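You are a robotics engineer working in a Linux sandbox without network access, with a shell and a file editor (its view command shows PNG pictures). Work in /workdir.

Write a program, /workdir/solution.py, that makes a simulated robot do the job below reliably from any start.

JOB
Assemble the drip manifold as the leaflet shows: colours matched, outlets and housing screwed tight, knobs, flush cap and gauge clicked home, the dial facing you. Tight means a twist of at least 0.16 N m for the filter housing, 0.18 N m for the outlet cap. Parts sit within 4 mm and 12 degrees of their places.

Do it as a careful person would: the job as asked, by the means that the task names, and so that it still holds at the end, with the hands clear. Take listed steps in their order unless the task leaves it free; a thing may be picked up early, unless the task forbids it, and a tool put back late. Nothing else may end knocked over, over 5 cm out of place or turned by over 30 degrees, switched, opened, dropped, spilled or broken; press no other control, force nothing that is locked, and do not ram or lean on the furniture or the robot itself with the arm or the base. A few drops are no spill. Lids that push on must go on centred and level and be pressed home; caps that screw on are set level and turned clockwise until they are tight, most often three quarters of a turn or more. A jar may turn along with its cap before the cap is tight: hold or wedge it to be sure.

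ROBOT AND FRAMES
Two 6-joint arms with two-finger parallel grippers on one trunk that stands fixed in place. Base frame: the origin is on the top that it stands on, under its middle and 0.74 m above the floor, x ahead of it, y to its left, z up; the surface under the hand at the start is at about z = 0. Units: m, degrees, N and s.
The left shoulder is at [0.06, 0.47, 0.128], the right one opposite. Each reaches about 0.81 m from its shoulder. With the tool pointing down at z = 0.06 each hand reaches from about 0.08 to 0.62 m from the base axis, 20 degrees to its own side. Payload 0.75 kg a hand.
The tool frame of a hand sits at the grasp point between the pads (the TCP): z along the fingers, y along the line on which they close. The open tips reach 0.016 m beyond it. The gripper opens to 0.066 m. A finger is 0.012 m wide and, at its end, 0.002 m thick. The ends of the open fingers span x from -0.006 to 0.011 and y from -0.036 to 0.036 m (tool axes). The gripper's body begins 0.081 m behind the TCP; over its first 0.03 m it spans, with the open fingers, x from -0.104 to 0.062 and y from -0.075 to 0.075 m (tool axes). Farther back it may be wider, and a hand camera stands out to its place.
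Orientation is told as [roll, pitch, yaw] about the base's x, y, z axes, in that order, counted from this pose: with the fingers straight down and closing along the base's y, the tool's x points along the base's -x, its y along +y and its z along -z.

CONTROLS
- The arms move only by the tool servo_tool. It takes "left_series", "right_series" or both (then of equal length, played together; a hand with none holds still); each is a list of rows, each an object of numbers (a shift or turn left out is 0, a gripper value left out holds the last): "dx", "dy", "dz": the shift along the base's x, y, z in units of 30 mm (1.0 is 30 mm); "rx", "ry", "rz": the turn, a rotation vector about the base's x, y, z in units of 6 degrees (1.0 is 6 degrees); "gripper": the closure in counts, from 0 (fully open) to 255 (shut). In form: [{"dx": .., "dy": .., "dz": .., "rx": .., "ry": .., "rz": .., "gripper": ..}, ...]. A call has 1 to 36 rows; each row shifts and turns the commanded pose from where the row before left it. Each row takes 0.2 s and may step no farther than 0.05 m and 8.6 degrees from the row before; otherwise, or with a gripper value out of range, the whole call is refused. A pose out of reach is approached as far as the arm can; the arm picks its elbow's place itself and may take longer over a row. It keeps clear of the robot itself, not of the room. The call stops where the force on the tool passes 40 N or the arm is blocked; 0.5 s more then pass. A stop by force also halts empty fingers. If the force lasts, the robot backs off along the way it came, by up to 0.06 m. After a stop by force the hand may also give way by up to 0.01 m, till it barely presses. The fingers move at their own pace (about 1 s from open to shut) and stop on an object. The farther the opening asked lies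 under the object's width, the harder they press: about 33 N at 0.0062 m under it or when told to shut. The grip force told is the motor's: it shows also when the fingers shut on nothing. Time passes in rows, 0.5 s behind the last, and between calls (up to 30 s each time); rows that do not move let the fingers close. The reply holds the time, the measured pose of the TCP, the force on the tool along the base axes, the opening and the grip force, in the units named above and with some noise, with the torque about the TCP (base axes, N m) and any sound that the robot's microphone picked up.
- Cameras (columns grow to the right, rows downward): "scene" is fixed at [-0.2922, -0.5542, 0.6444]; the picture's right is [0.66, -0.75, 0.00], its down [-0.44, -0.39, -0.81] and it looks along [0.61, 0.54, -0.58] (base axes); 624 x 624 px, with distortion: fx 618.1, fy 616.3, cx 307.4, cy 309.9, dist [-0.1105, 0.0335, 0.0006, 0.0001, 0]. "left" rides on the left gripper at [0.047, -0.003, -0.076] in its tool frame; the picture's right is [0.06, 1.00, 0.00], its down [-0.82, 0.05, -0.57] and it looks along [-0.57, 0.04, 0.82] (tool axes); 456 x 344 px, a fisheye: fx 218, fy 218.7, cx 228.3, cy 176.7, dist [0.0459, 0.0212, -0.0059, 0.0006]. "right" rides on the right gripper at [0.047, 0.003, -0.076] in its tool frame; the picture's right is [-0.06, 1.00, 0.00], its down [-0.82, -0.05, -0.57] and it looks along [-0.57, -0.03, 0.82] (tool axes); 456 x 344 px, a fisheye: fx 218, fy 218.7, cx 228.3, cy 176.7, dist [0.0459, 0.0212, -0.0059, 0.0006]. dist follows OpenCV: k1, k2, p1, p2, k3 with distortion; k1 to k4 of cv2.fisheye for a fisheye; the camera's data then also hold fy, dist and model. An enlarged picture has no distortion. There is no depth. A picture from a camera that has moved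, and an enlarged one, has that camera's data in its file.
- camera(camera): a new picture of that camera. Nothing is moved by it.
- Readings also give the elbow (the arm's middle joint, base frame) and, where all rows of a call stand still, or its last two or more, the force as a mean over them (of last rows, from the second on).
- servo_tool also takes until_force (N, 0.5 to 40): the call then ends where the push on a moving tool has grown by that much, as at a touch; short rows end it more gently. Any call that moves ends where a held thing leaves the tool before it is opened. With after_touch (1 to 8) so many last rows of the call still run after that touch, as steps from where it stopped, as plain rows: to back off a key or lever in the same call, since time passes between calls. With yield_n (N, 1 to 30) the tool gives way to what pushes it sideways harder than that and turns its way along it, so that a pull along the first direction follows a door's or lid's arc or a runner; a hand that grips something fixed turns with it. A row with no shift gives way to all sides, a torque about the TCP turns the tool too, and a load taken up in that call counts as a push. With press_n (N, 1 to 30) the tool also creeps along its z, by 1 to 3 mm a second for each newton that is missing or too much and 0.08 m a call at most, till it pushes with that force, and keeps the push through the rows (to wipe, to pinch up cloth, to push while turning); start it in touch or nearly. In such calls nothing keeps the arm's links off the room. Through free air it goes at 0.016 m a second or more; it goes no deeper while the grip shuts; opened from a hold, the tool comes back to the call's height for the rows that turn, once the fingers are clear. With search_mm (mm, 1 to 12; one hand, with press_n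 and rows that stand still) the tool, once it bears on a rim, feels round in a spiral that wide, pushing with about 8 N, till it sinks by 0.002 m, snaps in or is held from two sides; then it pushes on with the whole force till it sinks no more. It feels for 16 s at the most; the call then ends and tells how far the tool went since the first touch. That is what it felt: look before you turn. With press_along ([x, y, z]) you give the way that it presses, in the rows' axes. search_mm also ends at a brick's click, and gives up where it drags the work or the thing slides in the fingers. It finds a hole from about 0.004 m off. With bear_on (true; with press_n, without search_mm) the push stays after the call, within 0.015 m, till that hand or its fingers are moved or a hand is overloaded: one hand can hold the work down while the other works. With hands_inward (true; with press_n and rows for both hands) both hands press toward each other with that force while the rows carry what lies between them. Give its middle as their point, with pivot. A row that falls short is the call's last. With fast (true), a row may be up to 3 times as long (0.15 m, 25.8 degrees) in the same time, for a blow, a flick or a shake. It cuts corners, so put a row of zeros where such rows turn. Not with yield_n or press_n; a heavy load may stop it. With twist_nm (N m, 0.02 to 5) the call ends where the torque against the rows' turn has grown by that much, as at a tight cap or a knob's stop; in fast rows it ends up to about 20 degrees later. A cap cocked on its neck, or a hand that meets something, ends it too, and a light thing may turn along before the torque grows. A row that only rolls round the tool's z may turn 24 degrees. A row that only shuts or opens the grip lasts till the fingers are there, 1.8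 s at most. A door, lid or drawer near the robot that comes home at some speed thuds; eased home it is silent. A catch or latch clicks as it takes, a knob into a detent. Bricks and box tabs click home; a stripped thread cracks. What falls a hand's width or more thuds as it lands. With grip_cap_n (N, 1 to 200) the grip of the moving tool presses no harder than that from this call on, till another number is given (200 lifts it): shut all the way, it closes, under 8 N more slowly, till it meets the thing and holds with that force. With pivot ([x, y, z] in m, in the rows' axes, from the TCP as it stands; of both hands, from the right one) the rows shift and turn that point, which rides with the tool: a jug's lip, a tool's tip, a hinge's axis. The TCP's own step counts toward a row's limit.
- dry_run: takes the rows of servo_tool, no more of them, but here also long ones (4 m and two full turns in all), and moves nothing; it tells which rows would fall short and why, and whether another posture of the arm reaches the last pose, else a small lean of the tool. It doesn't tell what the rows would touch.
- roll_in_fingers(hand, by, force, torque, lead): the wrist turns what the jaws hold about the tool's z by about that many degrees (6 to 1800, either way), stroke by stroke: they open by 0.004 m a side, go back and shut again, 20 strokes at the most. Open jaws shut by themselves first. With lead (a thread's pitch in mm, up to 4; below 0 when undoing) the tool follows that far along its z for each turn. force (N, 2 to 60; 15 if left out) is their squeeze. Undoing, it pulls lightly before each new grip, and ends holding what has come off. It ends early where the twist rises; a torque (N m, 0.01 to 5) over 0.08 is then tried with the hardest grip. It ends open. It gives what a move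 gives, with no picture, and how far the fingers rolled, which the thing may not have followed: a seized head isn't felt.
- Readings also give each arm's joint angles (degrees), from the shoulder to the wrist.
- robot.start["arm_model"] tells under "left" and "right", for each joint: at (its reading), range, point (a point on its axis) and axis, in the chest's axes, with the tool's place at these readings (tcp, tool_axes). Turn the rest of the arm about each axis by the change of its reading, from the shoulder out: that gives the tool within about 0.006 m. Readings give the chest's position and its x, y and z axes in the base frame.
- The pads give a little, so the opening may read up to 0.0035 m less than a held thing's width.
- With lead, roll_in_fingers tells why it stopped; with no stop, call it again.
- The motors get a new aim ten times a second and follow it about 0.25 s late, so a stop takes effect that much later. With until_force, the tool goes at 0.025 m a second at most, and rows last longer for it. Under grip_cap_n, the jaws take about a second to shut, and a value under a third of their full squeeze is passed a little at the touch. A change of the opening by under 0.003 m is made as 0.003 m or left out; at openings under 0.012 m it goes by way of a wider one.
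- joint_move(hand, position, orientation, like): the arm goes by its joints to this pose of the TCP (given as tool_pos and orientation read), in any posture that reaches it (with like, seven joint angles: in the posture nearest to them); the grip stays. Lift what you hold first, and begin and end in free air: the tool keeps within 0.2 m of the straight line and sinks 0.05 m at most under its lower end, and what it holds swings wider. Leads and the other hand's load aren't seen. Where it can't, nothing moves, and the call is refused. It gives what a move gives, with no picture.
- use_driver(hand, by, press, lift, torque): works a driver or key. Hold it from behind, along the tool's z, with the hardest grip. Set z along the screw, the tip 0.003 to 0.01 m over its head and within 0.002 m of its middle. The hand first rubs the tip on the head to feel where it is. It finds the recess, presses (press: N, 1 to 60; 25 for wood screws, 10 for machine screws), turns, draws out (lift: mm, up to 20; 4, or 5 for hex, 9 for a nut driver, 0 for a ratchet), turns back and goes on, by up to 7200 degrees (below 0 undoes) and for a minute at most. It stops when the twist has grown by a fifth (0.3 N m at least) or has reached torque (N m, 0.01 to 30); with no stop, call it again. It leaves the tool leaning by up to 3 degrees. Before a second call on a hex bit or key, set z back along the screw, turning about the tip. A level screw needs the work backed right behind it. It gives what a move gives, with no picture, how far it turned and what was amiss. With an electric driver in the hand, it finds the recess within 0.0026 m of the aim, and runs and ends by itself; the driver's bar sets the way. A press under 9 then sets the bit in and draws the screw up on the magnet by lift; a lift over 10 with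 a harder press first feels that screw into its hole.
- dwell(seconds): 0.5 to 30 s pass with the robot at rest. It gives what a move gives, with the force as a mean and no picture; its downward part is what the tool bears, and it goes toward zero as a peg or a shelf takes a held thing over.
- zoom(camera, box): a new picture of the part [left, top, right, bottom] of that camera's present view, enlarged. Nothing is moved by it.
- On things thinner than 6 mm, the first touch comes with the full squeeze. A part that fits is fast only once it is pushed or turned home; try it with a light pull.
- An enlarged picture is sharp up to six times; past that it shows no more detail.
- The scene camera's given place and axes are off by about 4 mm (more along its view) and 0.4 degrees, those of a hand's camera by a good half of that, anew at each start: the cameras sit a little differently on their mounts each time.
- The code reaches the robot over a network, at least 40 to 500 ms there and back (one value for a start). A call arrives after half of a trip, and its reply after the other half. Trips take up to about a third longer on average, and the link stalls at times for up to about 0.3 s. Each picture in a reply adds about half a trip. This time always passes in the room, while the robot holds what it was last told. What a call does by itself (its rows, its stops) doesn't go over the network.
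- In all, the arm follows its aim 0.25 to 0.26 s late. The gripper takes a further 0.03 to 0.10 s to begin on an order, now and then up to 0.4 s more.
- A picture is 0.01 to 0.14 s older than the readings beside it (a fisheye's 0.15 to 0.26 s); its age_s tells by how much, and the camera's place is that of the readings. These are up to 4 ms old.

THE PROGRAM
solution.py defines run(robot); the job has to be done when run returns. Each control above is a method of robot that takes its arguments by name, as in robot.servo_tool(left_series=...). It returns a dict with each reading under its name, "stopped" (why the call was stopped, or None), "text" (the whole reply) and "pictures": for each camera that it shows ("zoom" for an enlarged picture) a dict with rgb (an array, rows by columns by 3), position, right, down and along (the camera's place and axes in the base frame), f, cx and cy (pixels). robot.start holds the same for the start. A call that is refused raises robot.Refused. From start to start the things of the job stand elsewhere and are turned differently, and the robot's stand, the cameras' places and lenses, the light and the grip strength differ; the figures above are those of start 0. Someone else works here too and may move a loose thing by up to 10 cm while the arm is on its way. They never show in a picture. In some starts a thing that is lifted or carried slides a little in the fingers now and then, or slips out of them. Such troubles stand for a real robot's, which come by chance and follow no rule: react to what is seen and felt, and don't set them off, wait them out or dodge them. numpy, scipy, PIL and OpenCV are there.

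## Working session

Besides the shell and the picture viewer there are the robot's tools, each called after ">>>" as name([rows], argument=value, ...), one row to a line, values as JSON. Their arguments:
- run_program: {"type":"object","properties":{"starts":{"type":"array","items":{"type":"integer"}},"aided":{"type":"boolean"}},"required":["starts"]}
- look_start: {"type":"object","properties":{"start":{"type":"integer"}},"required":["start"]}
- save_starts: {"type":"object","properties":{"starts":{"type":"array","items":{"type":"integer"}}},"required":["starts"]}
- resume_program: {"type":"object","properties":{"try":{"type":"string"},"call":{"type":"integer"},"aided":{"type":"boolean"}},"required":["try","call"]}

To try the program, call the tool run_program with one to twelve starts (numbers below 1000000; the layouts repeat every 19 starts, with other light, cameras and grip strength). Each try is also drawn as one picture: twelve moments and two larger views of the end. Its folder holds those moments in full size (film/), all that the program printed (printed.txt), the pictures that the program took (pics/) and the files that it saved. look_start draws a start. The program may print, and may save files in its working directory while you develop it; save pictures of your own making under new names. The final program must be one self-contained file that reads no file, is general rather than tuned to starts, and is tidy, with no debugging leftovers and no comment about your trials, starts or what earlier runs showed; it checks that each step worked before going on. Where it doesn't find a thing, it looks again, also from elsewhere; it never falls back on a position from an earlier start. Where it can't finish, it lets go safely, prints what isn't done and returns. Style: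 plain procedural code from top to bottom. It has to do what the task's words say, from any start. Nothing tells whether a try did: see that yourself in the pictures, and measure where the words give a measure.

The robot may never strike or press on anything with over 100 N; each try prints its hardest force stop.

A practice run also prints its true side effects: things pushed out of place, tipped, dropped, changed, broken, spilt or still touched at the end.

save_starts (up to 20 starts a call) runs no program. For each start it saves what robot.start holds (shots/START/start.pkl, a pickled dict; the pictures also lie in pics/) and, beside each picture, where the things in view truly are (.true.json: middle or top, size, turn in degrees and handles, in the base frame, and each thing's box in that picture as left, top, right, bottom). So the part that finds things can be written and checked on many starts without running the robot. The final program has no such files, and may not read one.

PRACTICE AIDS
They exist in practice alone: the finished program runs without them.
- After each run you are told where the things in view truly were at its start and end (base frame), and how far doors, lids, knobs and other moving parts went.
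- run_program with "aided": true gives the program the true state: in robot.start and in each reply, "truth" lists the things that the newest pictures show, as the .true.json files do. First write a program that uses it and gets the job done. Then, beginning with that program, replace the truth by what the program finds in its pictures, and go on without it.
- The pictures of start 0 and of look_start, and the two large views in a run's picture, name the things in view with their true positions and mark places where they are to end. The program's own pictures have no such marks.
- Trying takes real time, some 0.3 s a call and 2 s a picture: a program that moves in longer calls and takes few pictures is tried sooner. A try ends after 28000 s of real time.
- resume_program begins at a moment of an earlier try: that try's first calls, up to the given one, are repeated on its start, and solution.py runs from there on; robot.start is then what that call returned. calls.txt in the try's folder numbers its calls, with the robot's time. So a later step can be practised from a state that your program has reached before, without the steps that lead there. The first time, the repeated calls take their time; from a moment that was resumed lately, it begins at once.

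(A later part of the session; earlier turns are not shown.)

```bash
cd /workdir; cat src/s5_sight.py src/s6_find.py
```

```text
# ---------------------------------------------------------------- looking

# A finger as the hulls of its blade and its knuckle: z, half its width, and its inner and outer face (mm).
FINGER = [[(17, 6.8, -0.7, 3.5), (-40, 19.5, 1, 24), (-62, 19.5, 3, 24)],
          [(-34, 15, 4, 33), (-40, 21, 4, 35), (-52, 22, 4, 35), (-90, 16, 4, 38)]]


def finger_hulls(opening):
    return [np.array([(x * width, side * (opening / 2 / MM + face), z) for z, width, *faces in hull
                      for face in faces for x in (-1, 1)]) * MM for hull in FINGER for side in (-1, 1)]


def place_picture(job, arm, pic):
    """Gives a picture its camera's best known pose and marks what the fingers hide."""
    mount = true_mount(arm, job.errors)
    pic['tool'] = true_tool(arm, pic['reading'], job.errors)
    pic['pose'] = pic['tool'] @ mount
    hidden = np.zeros(pic['rgb'].shape[:2], np.uint8)
    for hull in finger_hulls(pic['opening']):
        points = carry(inv(mount), np.vstack([(hull[:, None] * share + hull * (1 - share)).reshape(-1, 3)
                                              for share in (0.25, 0.5)]))
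        corners = np.clip(project(pic, points[points[:, 2] > 0.004]), -3000, 3000).astype(np.int32)
        cv2.fillConvexPoly(hidden, cv2.convexHull(corners), 1)
    if pic.get('model') == 'fisheye':
        rows, columns = np.indices(hidden.shape)
        hidden[np.hypot(columns - pic['cx'], rows - pic['cy']) > 0.545 * hidden.shape[1]] = 1
    pic['hidden'] = cv2.dilate(hidden, np.ones((5, 5), np.uint8)) > 0


def take_picture(job, arm, middle=None, radius=None):
    """The hand camera's whole view, or an enlarged part that holds a ball."""
    if middle is None:
        pic = dict(job.robot.camera(camera=arm.hand)['pictures'][arm.hand])
    else:
        seen = carry(inv(tool_pose(job, arm) @ true_mount(arm, job.errors)), middle)
        half = np.clip(arm.lens['f'] * np.arctan(radius / norm(seen)), 38, 170)
        centre = np.clip(project(arm.lens, seen), half, np.array(arm.lens['size']) - half)
        pic = dict(job.robot.zoom(camera=arm.hand, box=np.r_[centre - half, centre + half].tolist())['pictures']['zoom'])
        pic.update(cx=pic['cx'] - 0.5, cy=pic['cy'] - 0.5)
    pic.update(reading=camera_reading(pic) @ inv(arm.mount), opening=job.reply[arm.hand + '_opening'], soft={})
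    place_picture(job, arm, pic)
    return pic


def whole_shape(job, thing):
    """A thing's solids, with those of whatever sits in it."""
    return thing.shape + [solid for part in job.things if part.base is thing for solid in placed(part.shape, part.pose)]


def backdrop_for(job, but):
    """The solids of everything known, except one thing and whatever sits in it."""
    others = [thing for thing in job.things + [job.board] if but not in (thing, thing.base)]
    return GROUND + [solid for thing in others for solid in placed(thing.shape, pose_of(job, thing))]


def pose_of(job, thing):
    """Things that are held, or that sit in something, ride with what carries them."""
    if thing is job.board:
        return true_board(job.errors)
    if thing.arm:
        return tool_pose(job, thing.arm) @ thing.pose
    return pose_of(job, thing.base) @ thing.pose if thing.base else thing.pose


def sight_board(job, arm, pic, least=22):
    """Corrects the filter by the manifold's edges in a picture. Tells whether enough of them were found."""
    def seen(errors):
        return inv(true_tool(arm, pic['reading'], errors) @ true_mount(arm, errors)) @ true_board(errors)

    back = inv(seen(job.errors))
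    slopes = np.array([to_twist(back @ seen(job.errors + step)) for step in np.eye(len(job.errors)) * 1e-6]).T / 1e-6
    doubt = slopes @ job.doubt @ slopes.T
    fit = find_shape(pic, whole_shape(job, job.board), true_board(job.errors), backdrop_for(job, job.board), doubt)
    surprise = np.sqrt(fit.twist @ inv(doubt) @ fit.twist)
    DEV.log('board', arm.hand, 'match', fit.match, fit.count, 'surprise', surprise, 'move', (carry(fit.pose, fit.middle) - carry(true_board(job.errors), fit.middle)) / MM, fit.twist[3:] / DEG)  #D
    if fit.match < 0.45 or fit.count < least or surprise > min(fit.count / 5, 9):
        return False
    gain = job.doubt @ slopes.T @ inv(doubt)
    for _ in range(3):
        job.errors = job.errors + gain @ to_twist(inv(pic['pose'] @ seen(job.errors)) @ fit.pose)
    job.doubt = job.doubt - gain @ (doubt - fit.doubt) @ gain.T
    passing = slice(arm.errors + 15, arm.errors + 21)
    job.doubt[passing, passing] += np.diag(ARM_DOUBT[15:] ** 2) / 10
    place_picture(job, arm, pic)
    return True


def allow_for_sliding(job, shift=0.0015, turn=0.25 * DEG):
    """The manifold is loose, so it may have moved a little whenever it was touched."""
    job.doubt[:3, :3] += np.diag([shift, shift, turn]) ** 2


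def sight_board_again(job, arm, pic):
    """Finds the manifold in a whole picture, also if it has been pushed, unless the fingers hide nearly all of it."""
    if len(visible_edges(pic, job.board.shape, true_board(job.errors), backdrop_for(job, job.board)).points) < 50:
        return
    for shift in (0, 0.008, 0.03):
        allow_for_sliding(job, shift, 3 * shift)
        if sight_board(job, arm, pic, 45 if shift else 22):
            return
    job.lost = True
    raise Trouble('the manifold is not where it was')



# ---------------------------------------------------------------- finding things

PALETTE = dict(COLOURS, table=TABLE, board=BOARD, wood=WOOD, brass=BRASS, white=WHITE, clear=CLEAR)
SORTS = list(PALETTE) + ['black', 'unseen']


def chroma(colours):
    logs = np.log(np.asarray(colours, np.float32) + 8)
    return logs[..., ::2] - logs[..., 1:2]


def sorts_of(colours):
    """The number, in SORTS, of each colour."""
    sorts = ((chroma(colours)[..., None, :] - chroma(list(PALETTE.values()))) ** 2).sum(-1).argmin(-1)
    return np.where(np.max(colours, -1) < 58, SORTS.index('black'), sorts)


def over_table(points):
    return (abs(points[..., 1]) < 0.56) & (points[..., 0] > -0.08) & (points[..., 0] < 0.68)


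def sort_pixels(arm, pic):
    """Sorts a picture's pixels by colour. The table's colour makes up for the light and the camera's cast."""
    if 'sorts' not in pic:
        pixels = np.argwhere(~pic['hidden'][::6, ::6])[:, ::-1] * 6
        colours = softened(pic)[pixels[:, 1], pixels[:, 0]][over_table(at_height(pic, pixels, 0))]
        tones = chroma(colours)
        greenish = (norm(tones - chroma(TABLE / arm.gain), axis=1) < 0.15) & (colours[:, 1] > 60)
        if greenish.sum() > 200:
            arm.gain = TABLE / np.median(colours[greenish], axis=0)
        pic['sorts'] = np.where(pic['hidden'], SORTS.index('unseen'), sorts_of(softened(pic) * arm.gain))
    return pic['sorts']


def vivid(arm, pic):
    """For each of the four colours, the pixels of its hue, even where white print thins it."""
    sort_pixels(arm, pic)
    tones, hues = chroma(softened(pic) * arm.gain), unit(chroma(list(COLOURS.values())))
    return (unit(tones) @ hues.T > 0.92) & ((norm(tones, axis=2) > 0.3) & ~pic['hidden'])[..., None]


AKIN = np.eye(len(SORTS))
for one, other in (('white', 'clear'), ('white', 'board'), ('brass', 'wood'), ('orange', 'wood'), ('blue', 'clear'),
                   ('green', 'black'), ('blue', 'black'), ('red', 'black'), ('clear', 'white'), ('wood', 'board'),
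                   ('red', 'wood'), ('red', 'orange'), ('wood', 'orange'), ('wood', 'brass'), ('table', 'white')):
    AKIN[SORTS.index(one), SORTS.index(other)] = 0.6
CUBE = np.array([(x, y, z) for x in (-1, 1) for y in (-1, 1) for z in (-1, 1)])


def likeness(pic, shape, pose):
    """How well the sorted pixels agree with a shape at a pose, and how much of the shape is in view."""
    solids = placed(shape, inv(pic['pose']) @ pose)
    corners = np.vstack([carry(solid.frame, CUBE) for solid in solids])
    if corners[:, 2].min() < 0.01:
        return 0.0, 0.0
    corners = np.clip(project(pic, corners), -200, 650)
    low, size = corners.min(0), np.ptp(corners, axis=0) + 1
    low, size = low - 0.12 * size.min(), size + 0.24 * size.min()
    pixels = low + size * np.indices((30, 30)).reshape(2, -1).T / 29
    seen = in_view(pic, pixels, 0)
    if seen.sum() < 50:
        return 0.0, 0.0
    which = cast(solids, rays(pic, pixels), np.zeros(3))[2]
    inside = which[seen] >= 0
    if inside.sum() < 10:
        return 0.0, 0.0
    u, v = np.minimum(pixels[seen].round().astype(int), np.array(pic['sorts'].shape[::-1]) - 1).T
    found, wanted = pic['sorts'][v, u], sorts_of([solid.colour for solid in shape])
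    agreeing = AKIN[wanted[which[seen]], found][inside].sum()
    stray = (found[~inside, None] == wanted[wanted != SORTS.index('table')]).any(1).sum()
    return agreeing / (inside.sum() + stray), inside.sum() / (which >= 0).sum()


def resting(shape, pose):
    """The pose, raised or lowered until the shape just touches the table."""
    lows = [solid.frame[2, 3] - abs(solid.frame[2, 2]) - (norm if solid.round else np.sum)(abs(solid.frame[2, :2]))
            for solid in placed(shape, pose)]
    return shifted(z=-min(lows)) @ pose


# For each kind of thing: the colours that it is sought by, and the tilts in which it can rest, the usual one first.
KINDS = {'knob': (['white'], (0, 90)), 'insert': (list(COLOURS), (0, 75, 180)), 'cap': (['black'], (0, 90)),
         'screen': (['white', 'clear'], (0, 90)), 'housing': (['clear', 'white'], (96, 0)),
         'flush cap': (['brass'], (0, 90)), 'gauge': (['brass', 'white'], (-90,)), 'marker': (list(COLOURS), (90,)),
         'stand': (['wood'], (0,)), 'rack': (['wood'], (0,))}
ROUND = ('knob', 'insert', 'cap', 'screen', 'housing', 'flush cap')


def new_thing(kind, colour, pose, base=None):
    """A thing's pose is told from the arm that holds it, else from the base that it sits in, else from the robot."""
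    return Record(kind=kind, colour=colour, shape=part_shape(kind, colour), pose=pose, arm=None, base=base, trust=1.0,
                  moves=0)


def is_loose(thing):
    return not (thing.arm or thing.base)


def is_upright(pose):
    return pose[2, 2] > 0.9


def is_on_end(thing):
    return thing.kind in ROUND and abs(thing.pose[2, 2]) > 0.9


def middle_of(job, thing):
    points = shape_points(thing.shape)
    return carry(pose_of(job, thing), (points.min(0) + points.max(0)) / 2)


def guesses_for(pic, sort, pixel, area):
    """Things, in each way that they can rest, whose parts of that colour would show as this patch."""
    for kind, (sought_by, tilts) in KINDS.items():
        if sort not in sought_by:
            continue
        colour = sort if sort in COLOURS else None
        shape = part_shape(kind, colour)
        own = [solid for solid in shape if AKIN[sorts_of(solid.colour), SORTS.index(sort)]]
        sizes = np.array([np.sort(norm(solid.frame[:3, :3], axis=0))[1:].prod() * 4 for solid in own])
        middle = np.average([solid.frame[:3, 3] for solid in own], axis=0, weights=sizes)
        for tilt in tilts:
            yaws = range(0, 180, 20) if sort == 'wood' else [0] if tilt in (0, 180) else range(0, 360, 30)
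            poses = [resting(shape, turned(z=yaw * DEG) @ turned(y=tilt * DEG)) for yaw in yaws]
            spot = at_height(pic, pixel, carry(poses[0], middle)[2])
            if 0.12 < area * (norm(spot - pic['pose'][:3, 3]) / pic['f']) ** 2 / sizes.sum() < 2.6:
                poses = [shifted(*spot - carry(pose, middle)) @ pose for pose in poses]
                yield new_thing(kind, colour, max(poses, key=lambda pose: likeness(pic, shape, pose)[0]))


def climb(job, pics, thing, sizes=(1, 0.5, 0.25)):
    """Slides and turns a thing on the table, in ever smaller steps, while its likeness in some pictures grows."""
    def score(pose):
        return sum(likeness(pic, thing.shape, pose)[0] for pic in pics)

    best, steps = score(thing.pose), np.vstack([np.eye(3), -np.eye(3)])
    for size in sizes:
        for x, y, yaw in (steps[steps[:, 2] == 0] if is_on_end(thing) else steps) * size * (4 * MM, 4 * MM, 10 * DEG):
            move = shifted(x, y) @ turned_about(shifted(*middle_of(job, thing)), yaw)
            for _ in range(4):
                value = score(move @ thing.pose)
                if value <= best:
                    break
                best, thing.pose = value, move @ thing.pose
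    return best


def blot_out(pic, solids, margin):
    """Marks as unseen what some solids cover."""
    grid = np.indices(pic['sorts'].shape)[::-1, 1::3, 1::3]
    if 'rays' not in pic:
        pic['rays'] = rays(pic, grid.reshape(2, -1).T)
    covered = cast(placed(solids, inv(pic['pose'])), pic['rays'], np.zeros(3))[2] >= 0
    covered = cv2.resize(covered.reshape(grid.shape[1:]).astype(np.uint8), pic['sorts'].shape[::-1])
    pic['hidden'] = pic['hidden'] | (cv2.dilate(covered, np.ones((2 * margin + 1,) * 2, np.uint8)) > 0)


def bare_table(job, arm, pic):
    """A picture's sorted pixels, with everything marked as unseen that can't be a loose thing."""
    pic = dict(pic, sorts=sort_pixels(arm, pic))
    pixels = np.moveaxis(np.indices(pic['sorts'].shape)[::-1], 0, -1)
    pic['hidden'] = cv2.dilate(pic['hidden'].astype(np.uint8), np.ones((13, 13), np.uint8)) > 0
    pic['hidden'] |= ~over_table(at_height(pic, pixels, 0.01))
    seated = [solid for thing in job.things if not is_loose(thing) for solid in placed(thing.shape, pose_of(job, thing))]
    blot_out(pic, placed(job.board.shape, true_board(job.errors)) + job.fixtures + seated, 4)
    return pic


def candidates_in(job, pic, sorts=('wood', 'brass', 'black', 'white', 'clear', *COLOURS)):
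    """Things that the coloured patches of a picture may be."""
    found = []
    for sort in sorts:
        mask = ((pic['sorts'] == SORTS.index(sort)) & ~pic['hidden']).astype(np.uint8)
        _, _, stats, centres = cv2.connectedComponentsWithStats(cv2.morphologyEx(mask, cv2.MORPH_OPEN, np.ones((3, 3))))
        for area, centre in zip(stats[1:, cv2.CC_STAT_AREA], centres[1:]):
            guesses = [(likeness(pic, guess.shape, guess.pose)[0], guess) for guess in guesses_for(pic, sort, centre, area)]
            found += [guess for value, guess in sorted(guesses, key=lambda pair: -pair[0])[:4] if value > 0.25]
    for guess in found:
        climb(job, [pic], guess)
    return found


def trust_in(job, pic, thing):
    """A thing's likeness, weighed by how closely and fully it is seen, by its size and by how usual its tilt is."""
    value, seen = likeness(pic, thing.shape, thing.pose)
    grain = norm(middle_of(job, thing) - pic['pose'][:3, 3]) / pic['f'] / MM
    usual = abs(thing.pose[2, 2] - np.cos(KINDS[thing.kind][1][0] * DEG)) < 0.3
    size = norm(np.ptp(shape_points(thing.shape), axis=0))
    if value < 0.45 or seen < 0.6:
        return 0.0
    return value + 0.12 * usual + 0.15 * np.log(size / 0.035) - 0.4 * (1 - seen) - 0.15 * max(grain - 0.5, 0)


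def overlap(one, other):
    """Whether two loose things would have to be in the same space."""
    solids = placed(one.shape, one.pose), placed(other.shape, other.pose)
    cores = [np.vstack([carry(solid.frame, 0.4 * CUBE) for solid in own]) for own in solids]
    return clearance(cores[0], solids[1]) < 0 or clearance(cores[1], solids[0]) < 0


def scan(job, arm, pic):
    """Brings the list of loose things up to date with a picture."""
    pic = bare_table(job, arm, pic)
    doubted = []
    for thing in [thing for thing in job.things if is_loose(thing)]:
        if likeness(pic, thing.shape, thing.pose)[1] > 0.6:
            again = new_thing(thing.kind, thing.colour, thing.pose)
            if climb(job, [pic], again) > 0.6 and thing.trust > max(0.7, trust_in(job, pic, again) - 0.1):
                blot_out(pic, placed(again.shape, again.pose), 2)
            else:
                doubted.append((thing, again))
    found, accepted = candidates_in(job, pic) + [again for _, again in doubted], []
    while found:
        for guess in found:
            guess.trust = trust_in(job, pic, guess)
        found = sorted([guess for guess in found if guess.trust > 0.4], key=lambda guess: guess.trust)
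        if found:
            accepted.append(found.pop())
            blot_out(pic, placed(accepted[-1].shape, accepted[-1].pose), 2)
            found = [guess for guess in found if not overlap(guess, accepted[-1])]
    for thing, again in doubted:
        value, seen = likeness(pic, again.shape, again.pose)
        if value < 0.25 and seen > 0.6 and thing.kind not in ('stand', 'rack'):
            DEV.log('gone', thing.kind, thing.pose[:3, 3])  #D
            job.things.remove(thing)
    for guess in accepted:
        take_in(job, guess)


def take_in(job, guess):
    """Adds a finding to the known things, unless a better one stands against it."""
    rivals = [thing for thing in job.things if is_loose(thing) and overlap(thing, guess)]
    if any(thing.trust > guess.trust for thing in rivals):
        return
    same = [thing for thing in rivals if (thing.kind, thing.colour) == (guess.kind, guess.colour)][:1]
    job.things = [thing for thing in job.things if thing not in rivals or thing in same]
    if same:
        unturned = is_on_end(guess) and guess.pose[:3, 2] @ same[0].pose[:3, 2] > 0.9
        same[0].pose = moved_to(same[0].pose, guess.pose[:3, 3]) if unturned else guess.pose
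        same[0].trust = guess.trust
    else:
        job.things.append(guess)


def refine(job, pic, thing, shift=3.0):
    """Lays a resting thing's edges on the picture's. Tells how well they match."""
    pose = pose_of(job, thing)
    level = inv(pose) @ shifted(*middle_of(job, thing))
    doubt = spread((shift, shift, 1.5), (0.7, 0.7, 0.01 if is_on_end(thing) else 6), level)
    fit = find_shape(pic, whole_shape(job, thing), pose, backdrop_for(job, thing), doubt)
    DEV.keep(pic)  #D
    if fit.match > 0.3:
        thing.pose = thing.pose @ from_twist(fit.twist)
    return fit.match
```

```bash
cd /workdir; cat src/s7_move.py src/s8_plan.py
```

```text
# ---------------------------------------------------------------- moving about

# The gripper's rail, its camera, the bracket opposite and the wrist, as boxes in the tool's frame (mm).
HAND_BOXES = [(-25, 25, -75, 75, -105, -81), (30, 62, -12, 12, -95, -68), (-104, -25, -22, 22, -150, -86),
              (-35, 35, -35, 35, -230, -105)]
HAND_BODY = np.array([(x, y, z) for x0, x1, y0, y1, z0, z1 in HAND_BOXES for x in np.linspace(x0, x1, 4)
                      for y in np.linspace(y0, y1, 2 + (y1 - y0) // 20) for z in np.linspace(z0, z1, 3)]) * MM
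TIP = 0.016
OVERHEAD = 0.165
RUN_UP = np.array([0.5, 1.2, 1.0, 0.6, 0.8, 0.6]) * DEG
SHOULDER = np.eye(6)[1]


def hand_points(opening):
    """Points on the hand's surface, in the tool's frame."""
    points = [HAND_BODY]
    for hull in FINGER:
        levels = np.array(hull)[::-1]
        z = np.linspace(levels[0, 0], levels[-1, 0], 12)
        width, inner, outer = (np.interp(z, levels[:, 0], column) for column in levels.T[1:])
        points += [np.c_[x * width, side * (opening / 2 / MM + face), z] * MM
                   for x in (-1, 0, 1) for face in (inner, outer) for side in (-1, 1)]
    return np.vstack(points)


def shape_points(shape):
    """Points on a shape's surface."""
    around = np.arange(8) * np.pi / 4
    ring = np.c_[np.cos(around), np.sin(around)]
    return np.vstack([carry(solid.frame, np.c_[ring if solid.round else ring.round(), np.full(8, z)])
                      for solid in shape for z in (-1, 0, 1)])


def clearance(points, solids, enough=0.012):
    """The least distance between points and solids, as far as it is under what is enough."""
    frames = np.array([solid.frame for solid in solids])
    extent = abs(frames[:, :3, :3]).sum(2) + enough
    near = ((frames[:, :3, 3] + extent > points.min(0)) & (frames[:, :3, 3] - extent < points.max(0))).all(1)
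    for number in np.flatnonzero(near):
        halves = norm(frames[number, :3, :3], axis=0)
        local = abs((points - frames[number, :3, 3]) @ (frames[number, :3, :3] / halves))
        beyond = local - halves
        if solids[number].round:
            beyond[:, :2] = (norm(local[:, :2], axis=1) - halves[0])[:, None] * (1, 0) - (0, 1)
        enough = min(enough, (norm(np.maximum(beyond, 0), axis=1) + np.minimum(beyond.max(1), 0)).min())
    return enough


def obstacles(job, but=None):
    """Everything that stands on the table, except one thing."""
    solids = placed(job.board.shape, true_board(job.errors)) + job.fixtures
    return solids + [solid for thing in job.things if thing is not but and not thing.arm
                     for solid in placed(thing.shape, pose_of(job, thing))]


def grip_row(opening):
    return {'gripper': float(np.clip((0.066 - opening) / 0.00026, 0, 255))}


def set_grip(job, arm, opening, force=200):
    servo(job, arm, [grip_row(opening)], grip_cap_n=force)
    return job.reply[arm.hand + '_opening']


def within_reach(arm, pose):
    """The pose, drawn towards the middle of the arm's range until the arm can take it."""
    outward = unit((pose[:3, 3] - arm.shoulder) * (1, 1, 0))
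    for shift in np.arange(0, 0.2, 0.005):
        for tried in (shifted(*-shift * outward) @ pose, shifted(*shift * outward) @ pose):
            if leeway(arm, tried) >= 0:
                return tried
    return pose


def raised(arm, pose, height):
    return within_reach(arm, shifted(z=height) @ pose)


def overhead(arm, pose):
    """The pose, raised until hand and load pass over everything."""
    points = hand_points(0.066)
    if arm.held:
        points = np.vstack([points, carry(arm.held.pose, shape_points(arm.held.shape))])
    return raised(arm, pose, max(0, OVERHEAD - carry(pose, points)[:, 2].min()))


def upward(arm, pose):
    """Poses on the way from a pose to the height for travelling."""
    top = overhead(arm, pose)
    return [raised(arm, pose, height) for height in np.arange(0.04, top[2, 3] - pose[2, 3] - 0.01, 0.04)] + [top]


def travel(job, arm, goal, opening=None):
    """Goes up, across and down to a pose. The fingers open or close on the way across."""
    rise, descent = upward(arm, tool_pose(job, arm)), upward(arm, goal)[::-1]
    first, last = joints_for(arm, rise[-1]), joints_for(arm, descent[0])
    shares = np.linspace(0, 1, 2 + int(abs(last - first).max() / (15 * DEG)))[1:-1]
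    across = [overhead(arm, pose_for(arm, first + share * (last - first))) for share in shares]
    commands = commands_for(job, arm, [joints_at(job, arm, pose) for pose in rise + across + descent + [goal]])
    rows = rows_through(arm, commands, 0.049) + STILL
    if opening is not None:
        rows[len(rise)] = dict(rows[len(rise)], **grip_row(opening))
    if servo(job, arm, rows):
        raise Trouble('the %s arm was stopped on its way: %s' % (arm.hand, job.reply['stopped']))


def approach(job, arm, goal, back=0.02, again=False, stride=0.005):
    """Friction swallows small moves and fast ones scatter. So this one takes a run-up from above and arrives slowly."""
    there = joints_at(job, arm, goal)
    run_up = there - joints_at(job, arm, raised(arm, goal, back))
    run_up = np.where(run_up < -0.3 * RUN_UP, -1, 1) * np.maximum(abs(run_up), RUN_UP)
    lead = joint_state(job, arm)[1] if again else np.where(run_up > 0, PLAY[1], PLAY[0])
    rows = rows_through(arm, commands_for(job, arm, [there - run_up]) + [there - run_up + lead])
    rows.insert(-1, {})
    if servo(job, arm, rows + rows_through(arm, [there - run_up + lead, there + lead], stride) + STILL):
        raise Trouble('the %s hand met something: %s' % (arm.hand, job.reply['stopped']))


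def dip(job, arm, depth):
    """Lowers the tool a little by the shoulder alone, which keeps it best on its line."""
    joints, lead = joint_state(job, arm)
    angle = depth / norm((tool_pose(job, arm)[:3, 3] - arm.shoulder)[:2]) + max(0, PLAY[1, 1] - lead[1])
    servo(job, arm, rows_through(arm, [joints + lead, joints + lead + SHOULDER * angle], 0.005) + STILL)


def make_way(job, arm):
    """Takes the other arm to its own side."""
    other = job.arms[arm is job.arms[0]]
    if norm(tool_pose(job, other)[:3, 3] - rest_pose(other)[:3, 3]) > 0.05:
        travel(job, other, rest_pose(other))


def rest_pose(arm):
    return pointing((0.31, 0.5 * arm.side, 0.24), 0)
# ---------------------------------------------------------------- planning a move

# How a kind of thing is gripped, standing and otherwise: its width there and the fingertips' height on it (mm).
GRIPS = {'knob': ([(25.8, 3.5)], [(25.8, 8)]), 'insert': ([(25, 18)], [(25, 20.5)]), 'cap': ([(36, 7)], [(36, 12)]),
         'screen': ([(26, 42)], [(26, 40)]), 'housing': ([(46.2, 33)], [(46.2, 35)]),
         'flush cap': ([(22, 3.5)], [(22, 8)]), 'gauge': ([(20.4, 38)], [(44, 45), (20, 12.5)]),
         'marker': ([(4, 79)], [(44, 85)])}
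SPINS = [turned(z=spin * DEG) for spin in range(0, 360, 15)]
BENT = 37 * DEG       # with a straighter elbow, the joints' friction alone comes near the force that stops the arm


def grasps_of(thing):
    """Widths and tool poses in the thing's frame. Flat things are taken by their faces where they stand."""
    upright = is_upright(thing.pose)
    yaws = (0,) if thing.kind in ROUND else (90, -90) if upright else (0, 180)
    for width, tips in np.array(GRIPS[thing.kind][not upright]) * MM:
        hand = hand_points(width + 0.004)
        for yaw, lean in product(np.array(yaws) * DEG, np.arange(-150, 151, 7.5) * DEG):
            if upright:
                grasp = pointing((0, 0, tips + 0.006 * abs(np.sin(lean))), yaw, lean) @ shifted(z=-TIP)
            else:
                grasp = pointing((0, 0, tips), yaw, lean) @ shifted(z=0.003 - TIP)
            if clearance(carry(grasp, hand), thing.shape) > 0:
                yield width, grasp


def alike(thing, pose):
    """The poses in which a thing looks the same and can be gripped with the fingers level."""
    if thing.kind not in ROUND:
        return [pose]
    return [pose @ spin for spin in (SPINS if abs(pose[2, 2]) > 0.9 else SPINS[::12])]


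def above_table(tool):
    """The pose, raised if need be so that the fingertips stay off the table."""
    lowest = carry(tool, [(-0.006, 0, TIP), (0.006, 0, TIP)])[:, 2].min()
    return shifted(z=max(0, 0.001 - lowest)) @ tool


def in_range(arm, tool, entry, bent=0.0):
    """Whether the arm reaches a pose, and the same so much higher, with a little to spare."""
    spare = unit((tool[:3, 3] - arm.shoulder) * (1, 1, 0)) * 0.005 + (0, 0, entry)
    return min(leeway(arm, tool), leeway(arm, shifted(*spare) @ tool)) > 0 and joints_for(arm, tool)[2] > bent


def room_for(arm, solids, tool, hand):
    """The least room that the hand has on its way down to a pose."""
    points = np.vstack([carry(raised(arm, tool, height), hand) for height in (0, 0.03, 0.07, 0.12)])
    return min(clearance(points, solids), carry(tool, HAND_BODY)[:, 2].min() - 0.006)


def free_turn(arm, solids, seat, grasp, hand):
    """How far the hand can go round a seat's axis from a grasp: back (below zero) and clockwise."""
    limits = []
    for sense in (-1, 1):
        for angle in np.arange(10, 310, 10) * sense * DEG:
            tool = turned_about(seat, angle) @ seat @ grasp
            if (not in_range(arm, tool, 0.01, BENT) or sense * joints_for(arm, tool)[5] > 152 * DEG
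                    or clearance(carry(tool, hand), solids) < 0.003):
                break
        limits.append(angle - sense * 10 * DEG)
    return limits


def best_frame(arm, solids, frames, grasp, hand, place=None):
    """The cost of the best of several poses for a thing in this grasp, and that pose."""
    entry, bent = (place.entry + 0.008, BENT) if place else (0.02, 0)
    options, best = [], (np.inf, None)
    for frame in frames:
        tool = above_table(frame @ grasp)
        if tilt_of(tool) < 67 * DEG and in_range(arm, tool, entry, bent):
            joints = joints_for(arm, tool)
            facing = place.view * angle_between(tool[:3, 0] * (1, 1, 0), place.camera) if place else 0.6 * joints[5]
            options.append(((tilt_of(tool) / (15 * DEG)) ** 2 + abs(facing) + 0.5 * abs(joints[3]), frame, tool))
    for cost, frame, tool in sorted(options, key=lambda option: option[0]):
        if cost >= best[0]:
            break
        room = room_for(arm, solids, tool, hand)
        cost += ((0.012 - room) / 0.003) ** 2
        if room > 0.0015 and cost < best[0]:
            best = cost, frame
    if place and place.twist and best[0] < np.inf:
        back, forth = free_turn(arm, solids, best[1], grasp, hand)
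        return best[0] + (200 * DEG / (forth - back + DEG)) ** 2, best[1]
    return best


def plan_move(job, arms, thing, frames, place=None):
    """The best arm and grasp for taking a thing to one of these poses, if there is any."""
    def least_cost(grip):
        return sum((tilt_of(frame @ grip[1]) / (15 * DEG)) ** 2 for frame in (pose, frames[0]))

    solids, pose, best = obstacles(job, thing), pose_of(job, thing), None
    for width, grasp in sorted(grasps_of(thing), key=least_cost):
        if least_cost((width, grasp)) > (best.cost if best else 42):
            break
        for arm, gap in product(arms, (0.02, 0.012)):
            opening = min(width + gap, 0.066)
            leaving = hand_points(min(width + 0.011, 0.066))
            cost, start = best_frame(arm, solids, alike(thing, pose), grasp, hand_points(opening),
                                     place if thing.base is job.board else None)
            more, end = best_frame(arm, solids, frames, grasp, leaving, place) if cost < np.inf else (np.inf, None)
            cost += more + 2 * (gap < 0.02)
            if cost < np.inf and thing.base is job.board:
                rolls = [joints_for(arm, frame @ grasp)[5] for frame in (start, end)]
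                cost += np.inf if np.ptp(rolls) > np.pi else 0
            if cost < (best.cost if best else np.inf):
                best = Record(cost=cost, arm=arm, thing=thing, grasp=grasp, start=start, end=end, width=width,
                              opening=opening, room=room_for(arm, solids, end @ grasp, leaving),
                              tilt=tilt_of(end @ grasp))
    return best


def free_spots(job, thing, arm):
    """Spots on the table with room round them and within an arm's easy reach, the best first."""
    solids, spots = obstacles(job, thing), []
    here = pose_of(job, thing)[:3, 3]
    near = here if norm((here - arm.shoulder)[:2]) < 0.5 else (0.22, 0)
    for x in np.arange(0.1, 0.5, 0.02):
        for y in np.arange(-0.4, 0.41, 0.02):
            if 0.24 < np.hypot(x - arm.shoulder[0], y - arm.shoulder[1]) < 0.55:
                room = clearance(np.array([(x, y, 0.01), (x, y, 0.06)]), solids, 0.07)
                if room > 0.035:
                    spots.append((np.hypot(x - near[0], y - near[1]) - 3 * room, x, y))
    return [shifted(x, y) for _, x, y in sorted(spots)]


def plan_setting_down(job, thing, arm, tilt):
    """A move to a spot from which this arm can take the thing on: from above, or, if it is to lie, by its upper end."""
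    def handy(frame):
        return any(best_frame(arm, solids, alike(thing, frame), grasp, hand_points(min(width + 0.02, 0.066)))[0]
                   < (20 if tilt else 3) for width, grasp in onward)

    rest, solids, plans = resting(thing.shape, turned(y=tilt * DEG)), obstacles(job, thing), []
    onward = [(width, grasp) for width, grasp in grasps_of(new_thing(thing.kind, thing.colour, rest))
              if abs(tilt_of(grasp) - 45 * DEG * bool(tilt)) < DEG and width > 0.015]
    for rank, spot in enumerate(free_spots(job, thing, arm)[:48:4]):
        frames = [spot @ spin @ rest for spin in SPINS]
        frames = list(filter(handy, frames)) if tilt else frames * handy(frames[0])
        plan = plan_move(job, job.arms, thing, frames) if frames else None
        if plan:
            plans.append((plan.cost + rank / 2, rank, plan))
            if plan.room > 0.008 and plan.tilt < 10 * DEG + abs(np.arccos(pose_of(job, thing)[2, 2]) - abs(tilt) * DEG) / 2:
                break
    return min(plans)[2] if plans else None
```

```bash
cd /workdir; cat src/s9_handle.py
```

```text
# ---------------------------------------------------------------- taking and setting down

HOVER = 0.06


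def close_up(job, arm, thing, margin=0.025):
    radius = norm(np.ptp(shape_points(thing.shape), axis=0)) / 2 + margin
    return take_picture(job, arm, middle_of(job, thing), radius)


def holds(job, arm):
    return job.reply[arm.hand + '_opening'] > max(arm.width - 0.009, 0.0005)


def check_in_hand(job, arm, pic):
    """Makes sure that the held thing is still in the fingers, and measures how it sits there."""
    def fitted(shifts, turns):
        doubt = spread(shifts, turns, inv(thing.pose) @ shifted(z=TIP))
        return find_shape(pic, thing.shape, pic['tool'] @ thing.pose, backdrop_for(job, thing), doubt)

    thing = arm.held
    if not holds(job, arm):
        raise Trouble('the %s has left the fingers' % thing.kind)
    fit = fitted((2, 0.7, 2), (0.3, 0.3 if thing.kind in ROUND else 2, 0.3))
    if fit.match < 0.4:
        slid = fitted((6, 1, 6), (1, 8, 1))
        DEV.log('slid?', fit.match, slid.match, slid.count)  #D
        fit = slid if slid.match > 0.6 and slid.count > 25 else fit
    DEV.case(job, arm, pic, 'hand ' + thing.kind); DEV.keep(pic); DEV.show(pic, 'hand ' + thing.kind)  #D
    if fit.match > 0.3:
        thing.pose = thing.pose @ from_twist(fit.twist)
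    DEV.log('in hand', to_twist(thing.pose @ arm.grasp) / np.r_[[MM] * 3, [DEG] * 3], 'match', fit.match, fit.count)  #D


def shut_on(job, arm, thing, frame):
    """Shuts the fingers on a thing that stands at this pose."""
    width = set_grip(job, arm, 0)
    DEV.state(job, arm, 'shut')  #D
    if not max(arm.width - 0.005, 0.0005) < width < arm.width + 0.003:
        raise Trouble('the fingers did not get hold of the %s' % thing.kind)
    pose = inv(tool_pose(job, arm)) @ frame
    thing.pose = shifted(y=-carry(pose, arm.grasp[:3, 3])[1]) @ pose
    thing.arm, thing.base, arm.held = arm, None, thing


def grip(job, plan):
    """Grips a thing as planned, after a close look at it."""
    arm, thing = plan.arm, plan.thing
    thing.pose = thing.pose @ inv(pose_of(job, thing)) @ plan.start
    arm.grasp, arm.width = plan.grasp, plan.width
    DEV.log('TAKE', thing.colour, thing.kind, arm.hand, plan.start[:3, 3], 'cost', plan.cost, 'tilts', tilt_of(plan.start @ plan.grasp) / DEG, plan.tilt / DEG, 'room', plan.room / MM, 't', job.reply['clock'])  #D

    def grasp():
        return above_table(pose_of(job, thing) @ plan.grasp)

    make_way(job, arm)
    travel(job, arm, raised(arm, grasp(), HOVER), plan.opening)
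    pic = take_picture(job, arm)
    if thing.base is job.board:
        sight_board_again(job, arm, pic)
    elif thing.base:
        follow_rack(job, arm, pic, thing.base)
    else:
        scan(job, arm, pic)
    DEV.case(job, arm, pic, 'hover ' + thing.kind); DEV.show(pic, 'hover ' + thing.kind)  #D
    if thing not in job.things or (abs(difference(pose_of(job, thing), plan.start)) > np.repeat((0.02, 0.4), 3)).any():
        raise Trouble('the %s is not where it was' % thing.kind)
    thing.trust -= 0.3
    for attempt in range(4):
        pic = close_up(job, arm, thing, 0.05 if thing.base else 0.025)
        DEV.case(job, arm, pic, 'look ' + thing.kind, i=job.things.index(thing))  #D
        if thing.base is job.board:
            sight_board(job, arm, pic)
        else:
            match = refine(job, pic, thing.base or thing, 2 if attempt else 3)
            if attempt == 0 and (match < 0.25 or room_for(arm, obstacles(job, thing), grasp(), hand_points(plan.opening)) < 0):
                DEV.show(pic, 'look ' + thing.kind); DEV.log('look', match)  #D
                raise Trouble('the %s cannot be taken as planned' % thing.kind)
        miss = difference(grasp(), tool_pose(job, arm))
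        DEV.show(pic, 'look ' + thing.kind); DEV.log('look', 0. if thing.base is job.board else match, 'miss', miss[:3] / MM, miss[3:] / DEG)  #D
        if norm(miss[:2]) < 0.002 + 0.0005 * attempt and abs(miss[2]) < 0.0025:
            break
        approach(job, arm, shifted(z=0 if attempt else 0.001) @ grasp(), 0.02 if attempt else 0.03, attempt > 0)
    shut_on(job, arm, thing, pose_of(job, thing))
    thing.trust = 1.0


def lift(job, arm):
    follow(job, arm, [raised(arm, tool_pose(job, arm), height) for height in (0.015, 0.03, 0.05)], 0.02)
    check_in_hand(job, arm, close_up(job, arm, arm.held))


def loosen(job, arm, base, pose):
    """Opens the fingers round the held thing, which then rests in a base, or on the table, at this pose."""
    thing = arm.held
    relax(job, arm)
    thing.arm, thing.base, thing.pose, arm.held = None, base, pose, None
    set_grip(job, arm, arm.width + 0.011)


def withdraw(job, arm):
    follow(job, arm, [raised(arm, tool_pose(job, arm), height) for height in (0.015, 0.035, HOVER)], 0.025)


def set_down(job, arm, frame):
    """Lowers the held thing on to the table and lets go of it there."""
    thing = arm.held
    travel(job, arm, raised(arm, frame @ inv(thing.pose), 0.04))
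    check_in_hand(job, arm, close_up(job, arm, thing))
    approach(job, arm, shifted(z=0.004) @ within_reach(arm, frame @ inv(thing.pose)), 0.025)
    dip(job, arm, pose_of(job, thing)[2, 3] - frame[2, 3] + 0.004)
    DEV.state(job, arm, 'down', (pose_of(job, thing)[:3, 3] - frame[:3, 3]) / MM)  #D
    loosen(job, arm, None, moved_to(frame, np.r_[pose_of(job, thing)[:2, 3], frame[2, 3]]))
    thing.trust = 0.8
    withdraw(job, arm)


# ---------------------------------------------------------------- putting a part in

UP, DOWN = (0, 0, 1), [0, 0, -1]


def seat_of(job, place):
    return true_board(job.errors) @ place.frame


def offset_from(job, place):
    """Where the part's lower end is, told from where it belongs."""
    return pose_of(job, place.thing)[:3, 3] - seat_of(job, place)[:3, 3]


def over_seat(job, arm, place, height):
    """The tool's pose that holds its load so high over the seat."""
    return within_reach(arm, shifted(z=height) @ seat_of(job, place) @ inv(arm.held.pose))


def line_up(job, arm, place, height, tolerance):
    """Brings the held thing closely over its place, by what one picture shows of both."""
    for attempt in range(6):
        approach(job, arm, over_seat(job, arm, place, height + (0.0045 if attempt else 0.007)), again=attempt > 0)
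        if attempt in (0, 3):
            pic = take_picture(job, arm, carry(seat_of(job, place), (0, 0, height + 0.01)), 0.06)
            sight_board(job, arm, pic)
            DEV.keep(pic)  #D
            check_in_hand(job, arm, pic)
        DEV.log('line up', offset_from(job, place) / MM - (0, 0, height / MM))  #D
        if norm(offset_from(job, place)[:2]) < tolerance * (1 + attempt / 6):
            return
    if norm(offset_from(job, place)[:2]) > 0.004:
        raise Trouble('the %s cannot be brought over its place' % place.kind)


def scribble(job, arm, size):
    """Rubs the held thing quickly to and fro with the wrist, and sweeps it slowly across that."""
    joints, lead = joint_state(job, arm)
    tool = tool_pose(job, arm)
    ends = np.array([(pose_for(arm, joints + step) @ arm.held.pose)[:3, 3] for step in np.eye(7, 6, -1) * 1e-6])
    slopes = (ends[1:] - ends[0]).T / 1e-6 * (1, 1, 0, 1, 1, 0)
    along = unit(np.cross(tool[:3, 2], UP) if tilt_of(tool) > 20 * DEG else (ends[0] - arm.shoulder) * (1, 1, 0))
    slack = 0.0013 + 1.2 * GIVE @ (along @ slopes) ** 2
    rub = np.r_[0, 0, 0, np.linalg.pinv(slopes[:2, 3:5]) @ along[:2], 0] * (size + slack)
    sweep = np.linalg.pinv(slopes) @ np.cross(along, UP) * (size + 0.0013)
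    shares = np.interp(range(33), (0, 8, 24, 32), (0, 1, -1, 0))
    commands, drag = [], 0
    for row, (share, step) in enumerate(zip(shares, np.diff(shares, prepend=0))):
        drag = np.clip(drag + 6 * step * sweep[1], PLAY[0, 1] - PLAY[1, 1], 0) * (row < 32)
        commands.append(joints + lead + rub * np.sin(row * np.pi / 2) + sweep * share + SHOULDER * drag)
    servo(job, arm, rows_through(arm, commands) + STILL)


def sink(job, arm, place, firmly=False):
    """Lowers the held thing till it is in. If it catches on a rim, feels for the way, lightly at first."""
    height = aim = offset_from(job, place)[2]
    sizes = [0.001, 0.002, 0.0035]
    while height > place.inside and not has_clicked(job):
        if height - aim < 0.003:
            step = min(max(height - place.mouth + 0.003, 0.004), 0.008) if height > place.mouth - 0.007 else 0.006
            dip(job, arm, step)
            aim = min(aim, height + 0.003) - step
            DEV.state(job, arm, 'dip', offset_from(job, place) / MM, 'aim', aim / MM)  #D
        elif sizes:
            scribble(job, arm, sizes.pop(0))
            DEV.state(job, arm, 'scribbled', offset_from(job, place) / MM)  #D
        elif firmly:
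            servo(job, arm, STILL * 3, press_n=8, press_along=DOWN, search_mm=4)
            DEV.state(job, arm, 'searched', offset_from(job, place) / MM)  #D
            aim, firmly = offset_from(job, place)[2], False
        else:
            return False
        height = offset_from(job, place)[2]
    if height - aim < 0.003 and not place.click:
        dip(job, arm, 0.005)
    DEV.state(job, arm, 'sunk', offset_from(job, place) / MM)  #D
    return True


def put_in(job, arm, place):
    """Carries the held thing to its place and lowers it in."""
    travel(job, arm, raised(arm, over_seat(job, arm, place, place.entry), 0.03))
    job.heard, place.turned = '', 0.0
    pic = take_picture(job, arm)
    sight_board_again(job, arm, pic)
    DEV.show(pic, 'base'); DEV.checkpoint(job, 'over ' + place.kind)  #D
    for attempt in range(3):
        if place.entry > place.mouth:
            line_up(job, arm, place, place.entry, 0.0025)
        line_up(job, arm, place, place.mouth, 0.001)
        sunk = sink(job, arm, place, attempt > 0)
        allow_for_sliding(job)
        if sunk:
            return
        relax(job, arm)
        follow(job, arm, [over_seat(job, arm, place, place.entry + 0.015)], 0.02)
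    raise Trouble('the %s would not go in' % place.kind)


# ---------------------------------------------------------------- making it fast

PITCH, THREAD = 0.002, 0.0062
TIGHT = 0.3           # N m, which leaves room for the error of the reading


def has_clicked(job):
    return 'snap' in job.heard or 'click' in job.heard


def press(job, arm, forces):
    """Presses straight down, ever harder, till something clicks. Tells whether it did."""
    for force in forces:
        if not has_clicked(job):
            servo(job, arm, STILL * 12, press_n=force, press_along=DOWN)
            DEV.state(job, arm, 'pressed', force, job.heard)  #D
    return has_clicked(job)


def press_on_top(job, arm, place):
    """Presses a part home with the shut fingertips. Tells whether it clicked."""
    top = shape_points(place.thing.shape)[:, 2].max()
    over = moved_to(tool_pose(job, arm), carry(pose_of(job, place.thing), (0, 0, top + 0.006))) @ shifted(z=-TIP)
    set_grip(job, arm, 0.004)
    for attempt in range(2):
        approach(job, arm, over, again=attempt > 0)
    dip(job, arm, 0.008)
    clicked = press(job, arm, (20, 26, 30))
    relax(job, arm)
    withdraw(job, arm)
    set_grip(job, arm, 0.066)
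    return clicked


def go_round(job, arm, place, angle, pitch=0.0, push=0.0, pace=8.3, **options):
    """Turns the hand clockwise about the seat's axis, following a thread. Tells how far it got."""
    tool, seat = tool_pose(job, arm), seat_of(job, place)
    path = [shifted(z=-pitch * by / (2 * np.pi)) @ turned_about(seat, by) @ tool
            for by in np.linspace(0, angle, 2 + int(abs(angle) / (pace * DEG)))[1:]]
    commands = commands_for(job, arm, [joints_at(job, arm, pose) for pose in path])
    commands[1:] = [command + SHOULDER * push for command in commands[1:]]
    servo(job, arm, rows_through(arm, commands, turn=8.55) + STILL * 2, **options)
    short = -difference(path[-1], tool_pose(job, arm))[5] * np.sign(angle)
    return angle - np.sign(angle) * ((short + 20 * DEG) % (2 * np.pi) - 20 * DEG)


def regrip(job, arm, place, by, height):
    """Lets go of a part on its thread, goes round it and grips it again."""
    thing = arm.held
    loosen(job, arm, job.board, place.frame @ shifted(z=height))
    go_round(job, arm, place, by)
    sight_board(job, arm, take_picture(job, arm))
    spin = heading((inv(seat_of(job, place)) @ tool_pose(job, arm) @ inv(arm.grasp))[:, 0])
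    frame = seat_of(job, place) @ shifted(z=height) @ turned(z=spin)
    for attempt in range(3):
        miss = difference(frame @ arm.grasp, tool_pose(job, arm))
        DEV.log('regrip', miss[:3] / MM, miss[3:] / DEG)  #D
        if norm(miss[:2]) < 0.0025 and abs(miss[2]) < 0.004 and norm(miss[3:]) < 2.5 * DEG:
            break
        approach(job, arm, frame @ arm.grasp, 0.012, attempt > 0)
    shut_on(job, arm, thing, frame)


def screw(job, arm, place):
    """Turns the held part clockwise, stroke by stroke, till it is tight. Tells whether it got tight."""
    hand = hand_points(min(arm.width + 0.011, 0.066))
    back, forth = free_turn(arm, obstacles(job, place.thing), seat_of(job, place), arm.grasp, hand)
    at = 0
    DEV.log('strokes', back / DEG, forth / DEG)  #D
    for _ in range(int(2200 * DEG / max(forth - back, 45 * DEG)) + 1):
        by = go_round(job, arm, place, forth - at, PITCH, 0.3 * DEG, twist_nm=0.25)
        at, place.turned = at + by, place.turned + by
        DEV.state(job, arm, 'stroke', by / DEG, 'total', place.turned / DEG, offset_from(job, place) / MM, (job.reply['stopped'] or '')[:60])  #D
        if job.reply['stopped'] and place.turned < 1.5 * 360 * DEG:      # too early to be tight, so it is cocked
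            by = go_round(job, arm, place, back - at, PITCH)
            at, place.turned = at + by, place.turned + by
            continue
        if job.reply['stopped']:
            at += go_round(job, arm, place, 12 * DEG, pace=2)
            DEV.state(job, arm, 'tightened')  #D
            if job.reply[arm.hand + '_wrist_torque'][2] > TIGHT:
                return True
        regrip(job, arm, place, back - at, max(THREAD - place.turned * PITCH / (2 * np.pi), 0))
        at = back
    return False


def height_seen(job, arm, place):
    """Looks at a part that was put in its place. Tells how high over its seat it is, or None if it is not there."""
    thing, pic = place.thing, close_up(job, arm, place.thing, 0.035)
    sight_board(job, arm, pic)
    DEV.case(job, arm, pic, 'check ' + thing.kind, i=job.things.index(thing)); DEV.keep(pic)  #D
    doubt = spread((0.4, 0.4, 3), (0.7, 0.7, 0.01 if thing.kind in ROUND else 4))
    fit = max((fit_shape(pic, thing.shape, shifted(z=height) @ seat_of(job, place), backdrop_for(job, thing), doubt,
                         (16, 12, 8, 6, 4, 3)) for height in (0, 0.005, 0.01)), key=lambda fit: fit.match)
    DEV.keep(pic); DEV.show(pic, 'check ' + thing.kind); DEV.log('check', fit.match, fit.count, to_twist(inv(seat_of(job, place)) @ fit.pose) / np.r_[[MM] * 3, [DEG] * 3])  #D
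    return fit.pose[2, 3] - seat_of(job, place)[2, 3] if fit.match > 0.25 else None


def finish(job, arm, place):
    """Clicks or screws home the part that the hand holds in its place, lets go of it and checks it."""
    fast = screw(job, arm, place) if place.twist else press(job, arm, (20, 26)) if place.click else True
    allow_for_sliding(job)
    loosen(job, arm, job.board, place.frame)
    height = height_seen(job, arm, place)
    withdraw(job, arm)
    if place.click and not fast and place.kind in ROUND and height is not None:
        fast = press_on_top(job, arm, place)
    if not (place.click or place.twist):
        height = height_seen(job, arm, place) if height is None or height > 0.004 else height
        fast = height is not None and height < 0.004
    place.done = fast
    if not fast:
        place.thing.pose = place.frame @ shifted(z=max(height or 0, 0))
        raise Trouble('the %s is not home' % place.kind)
```

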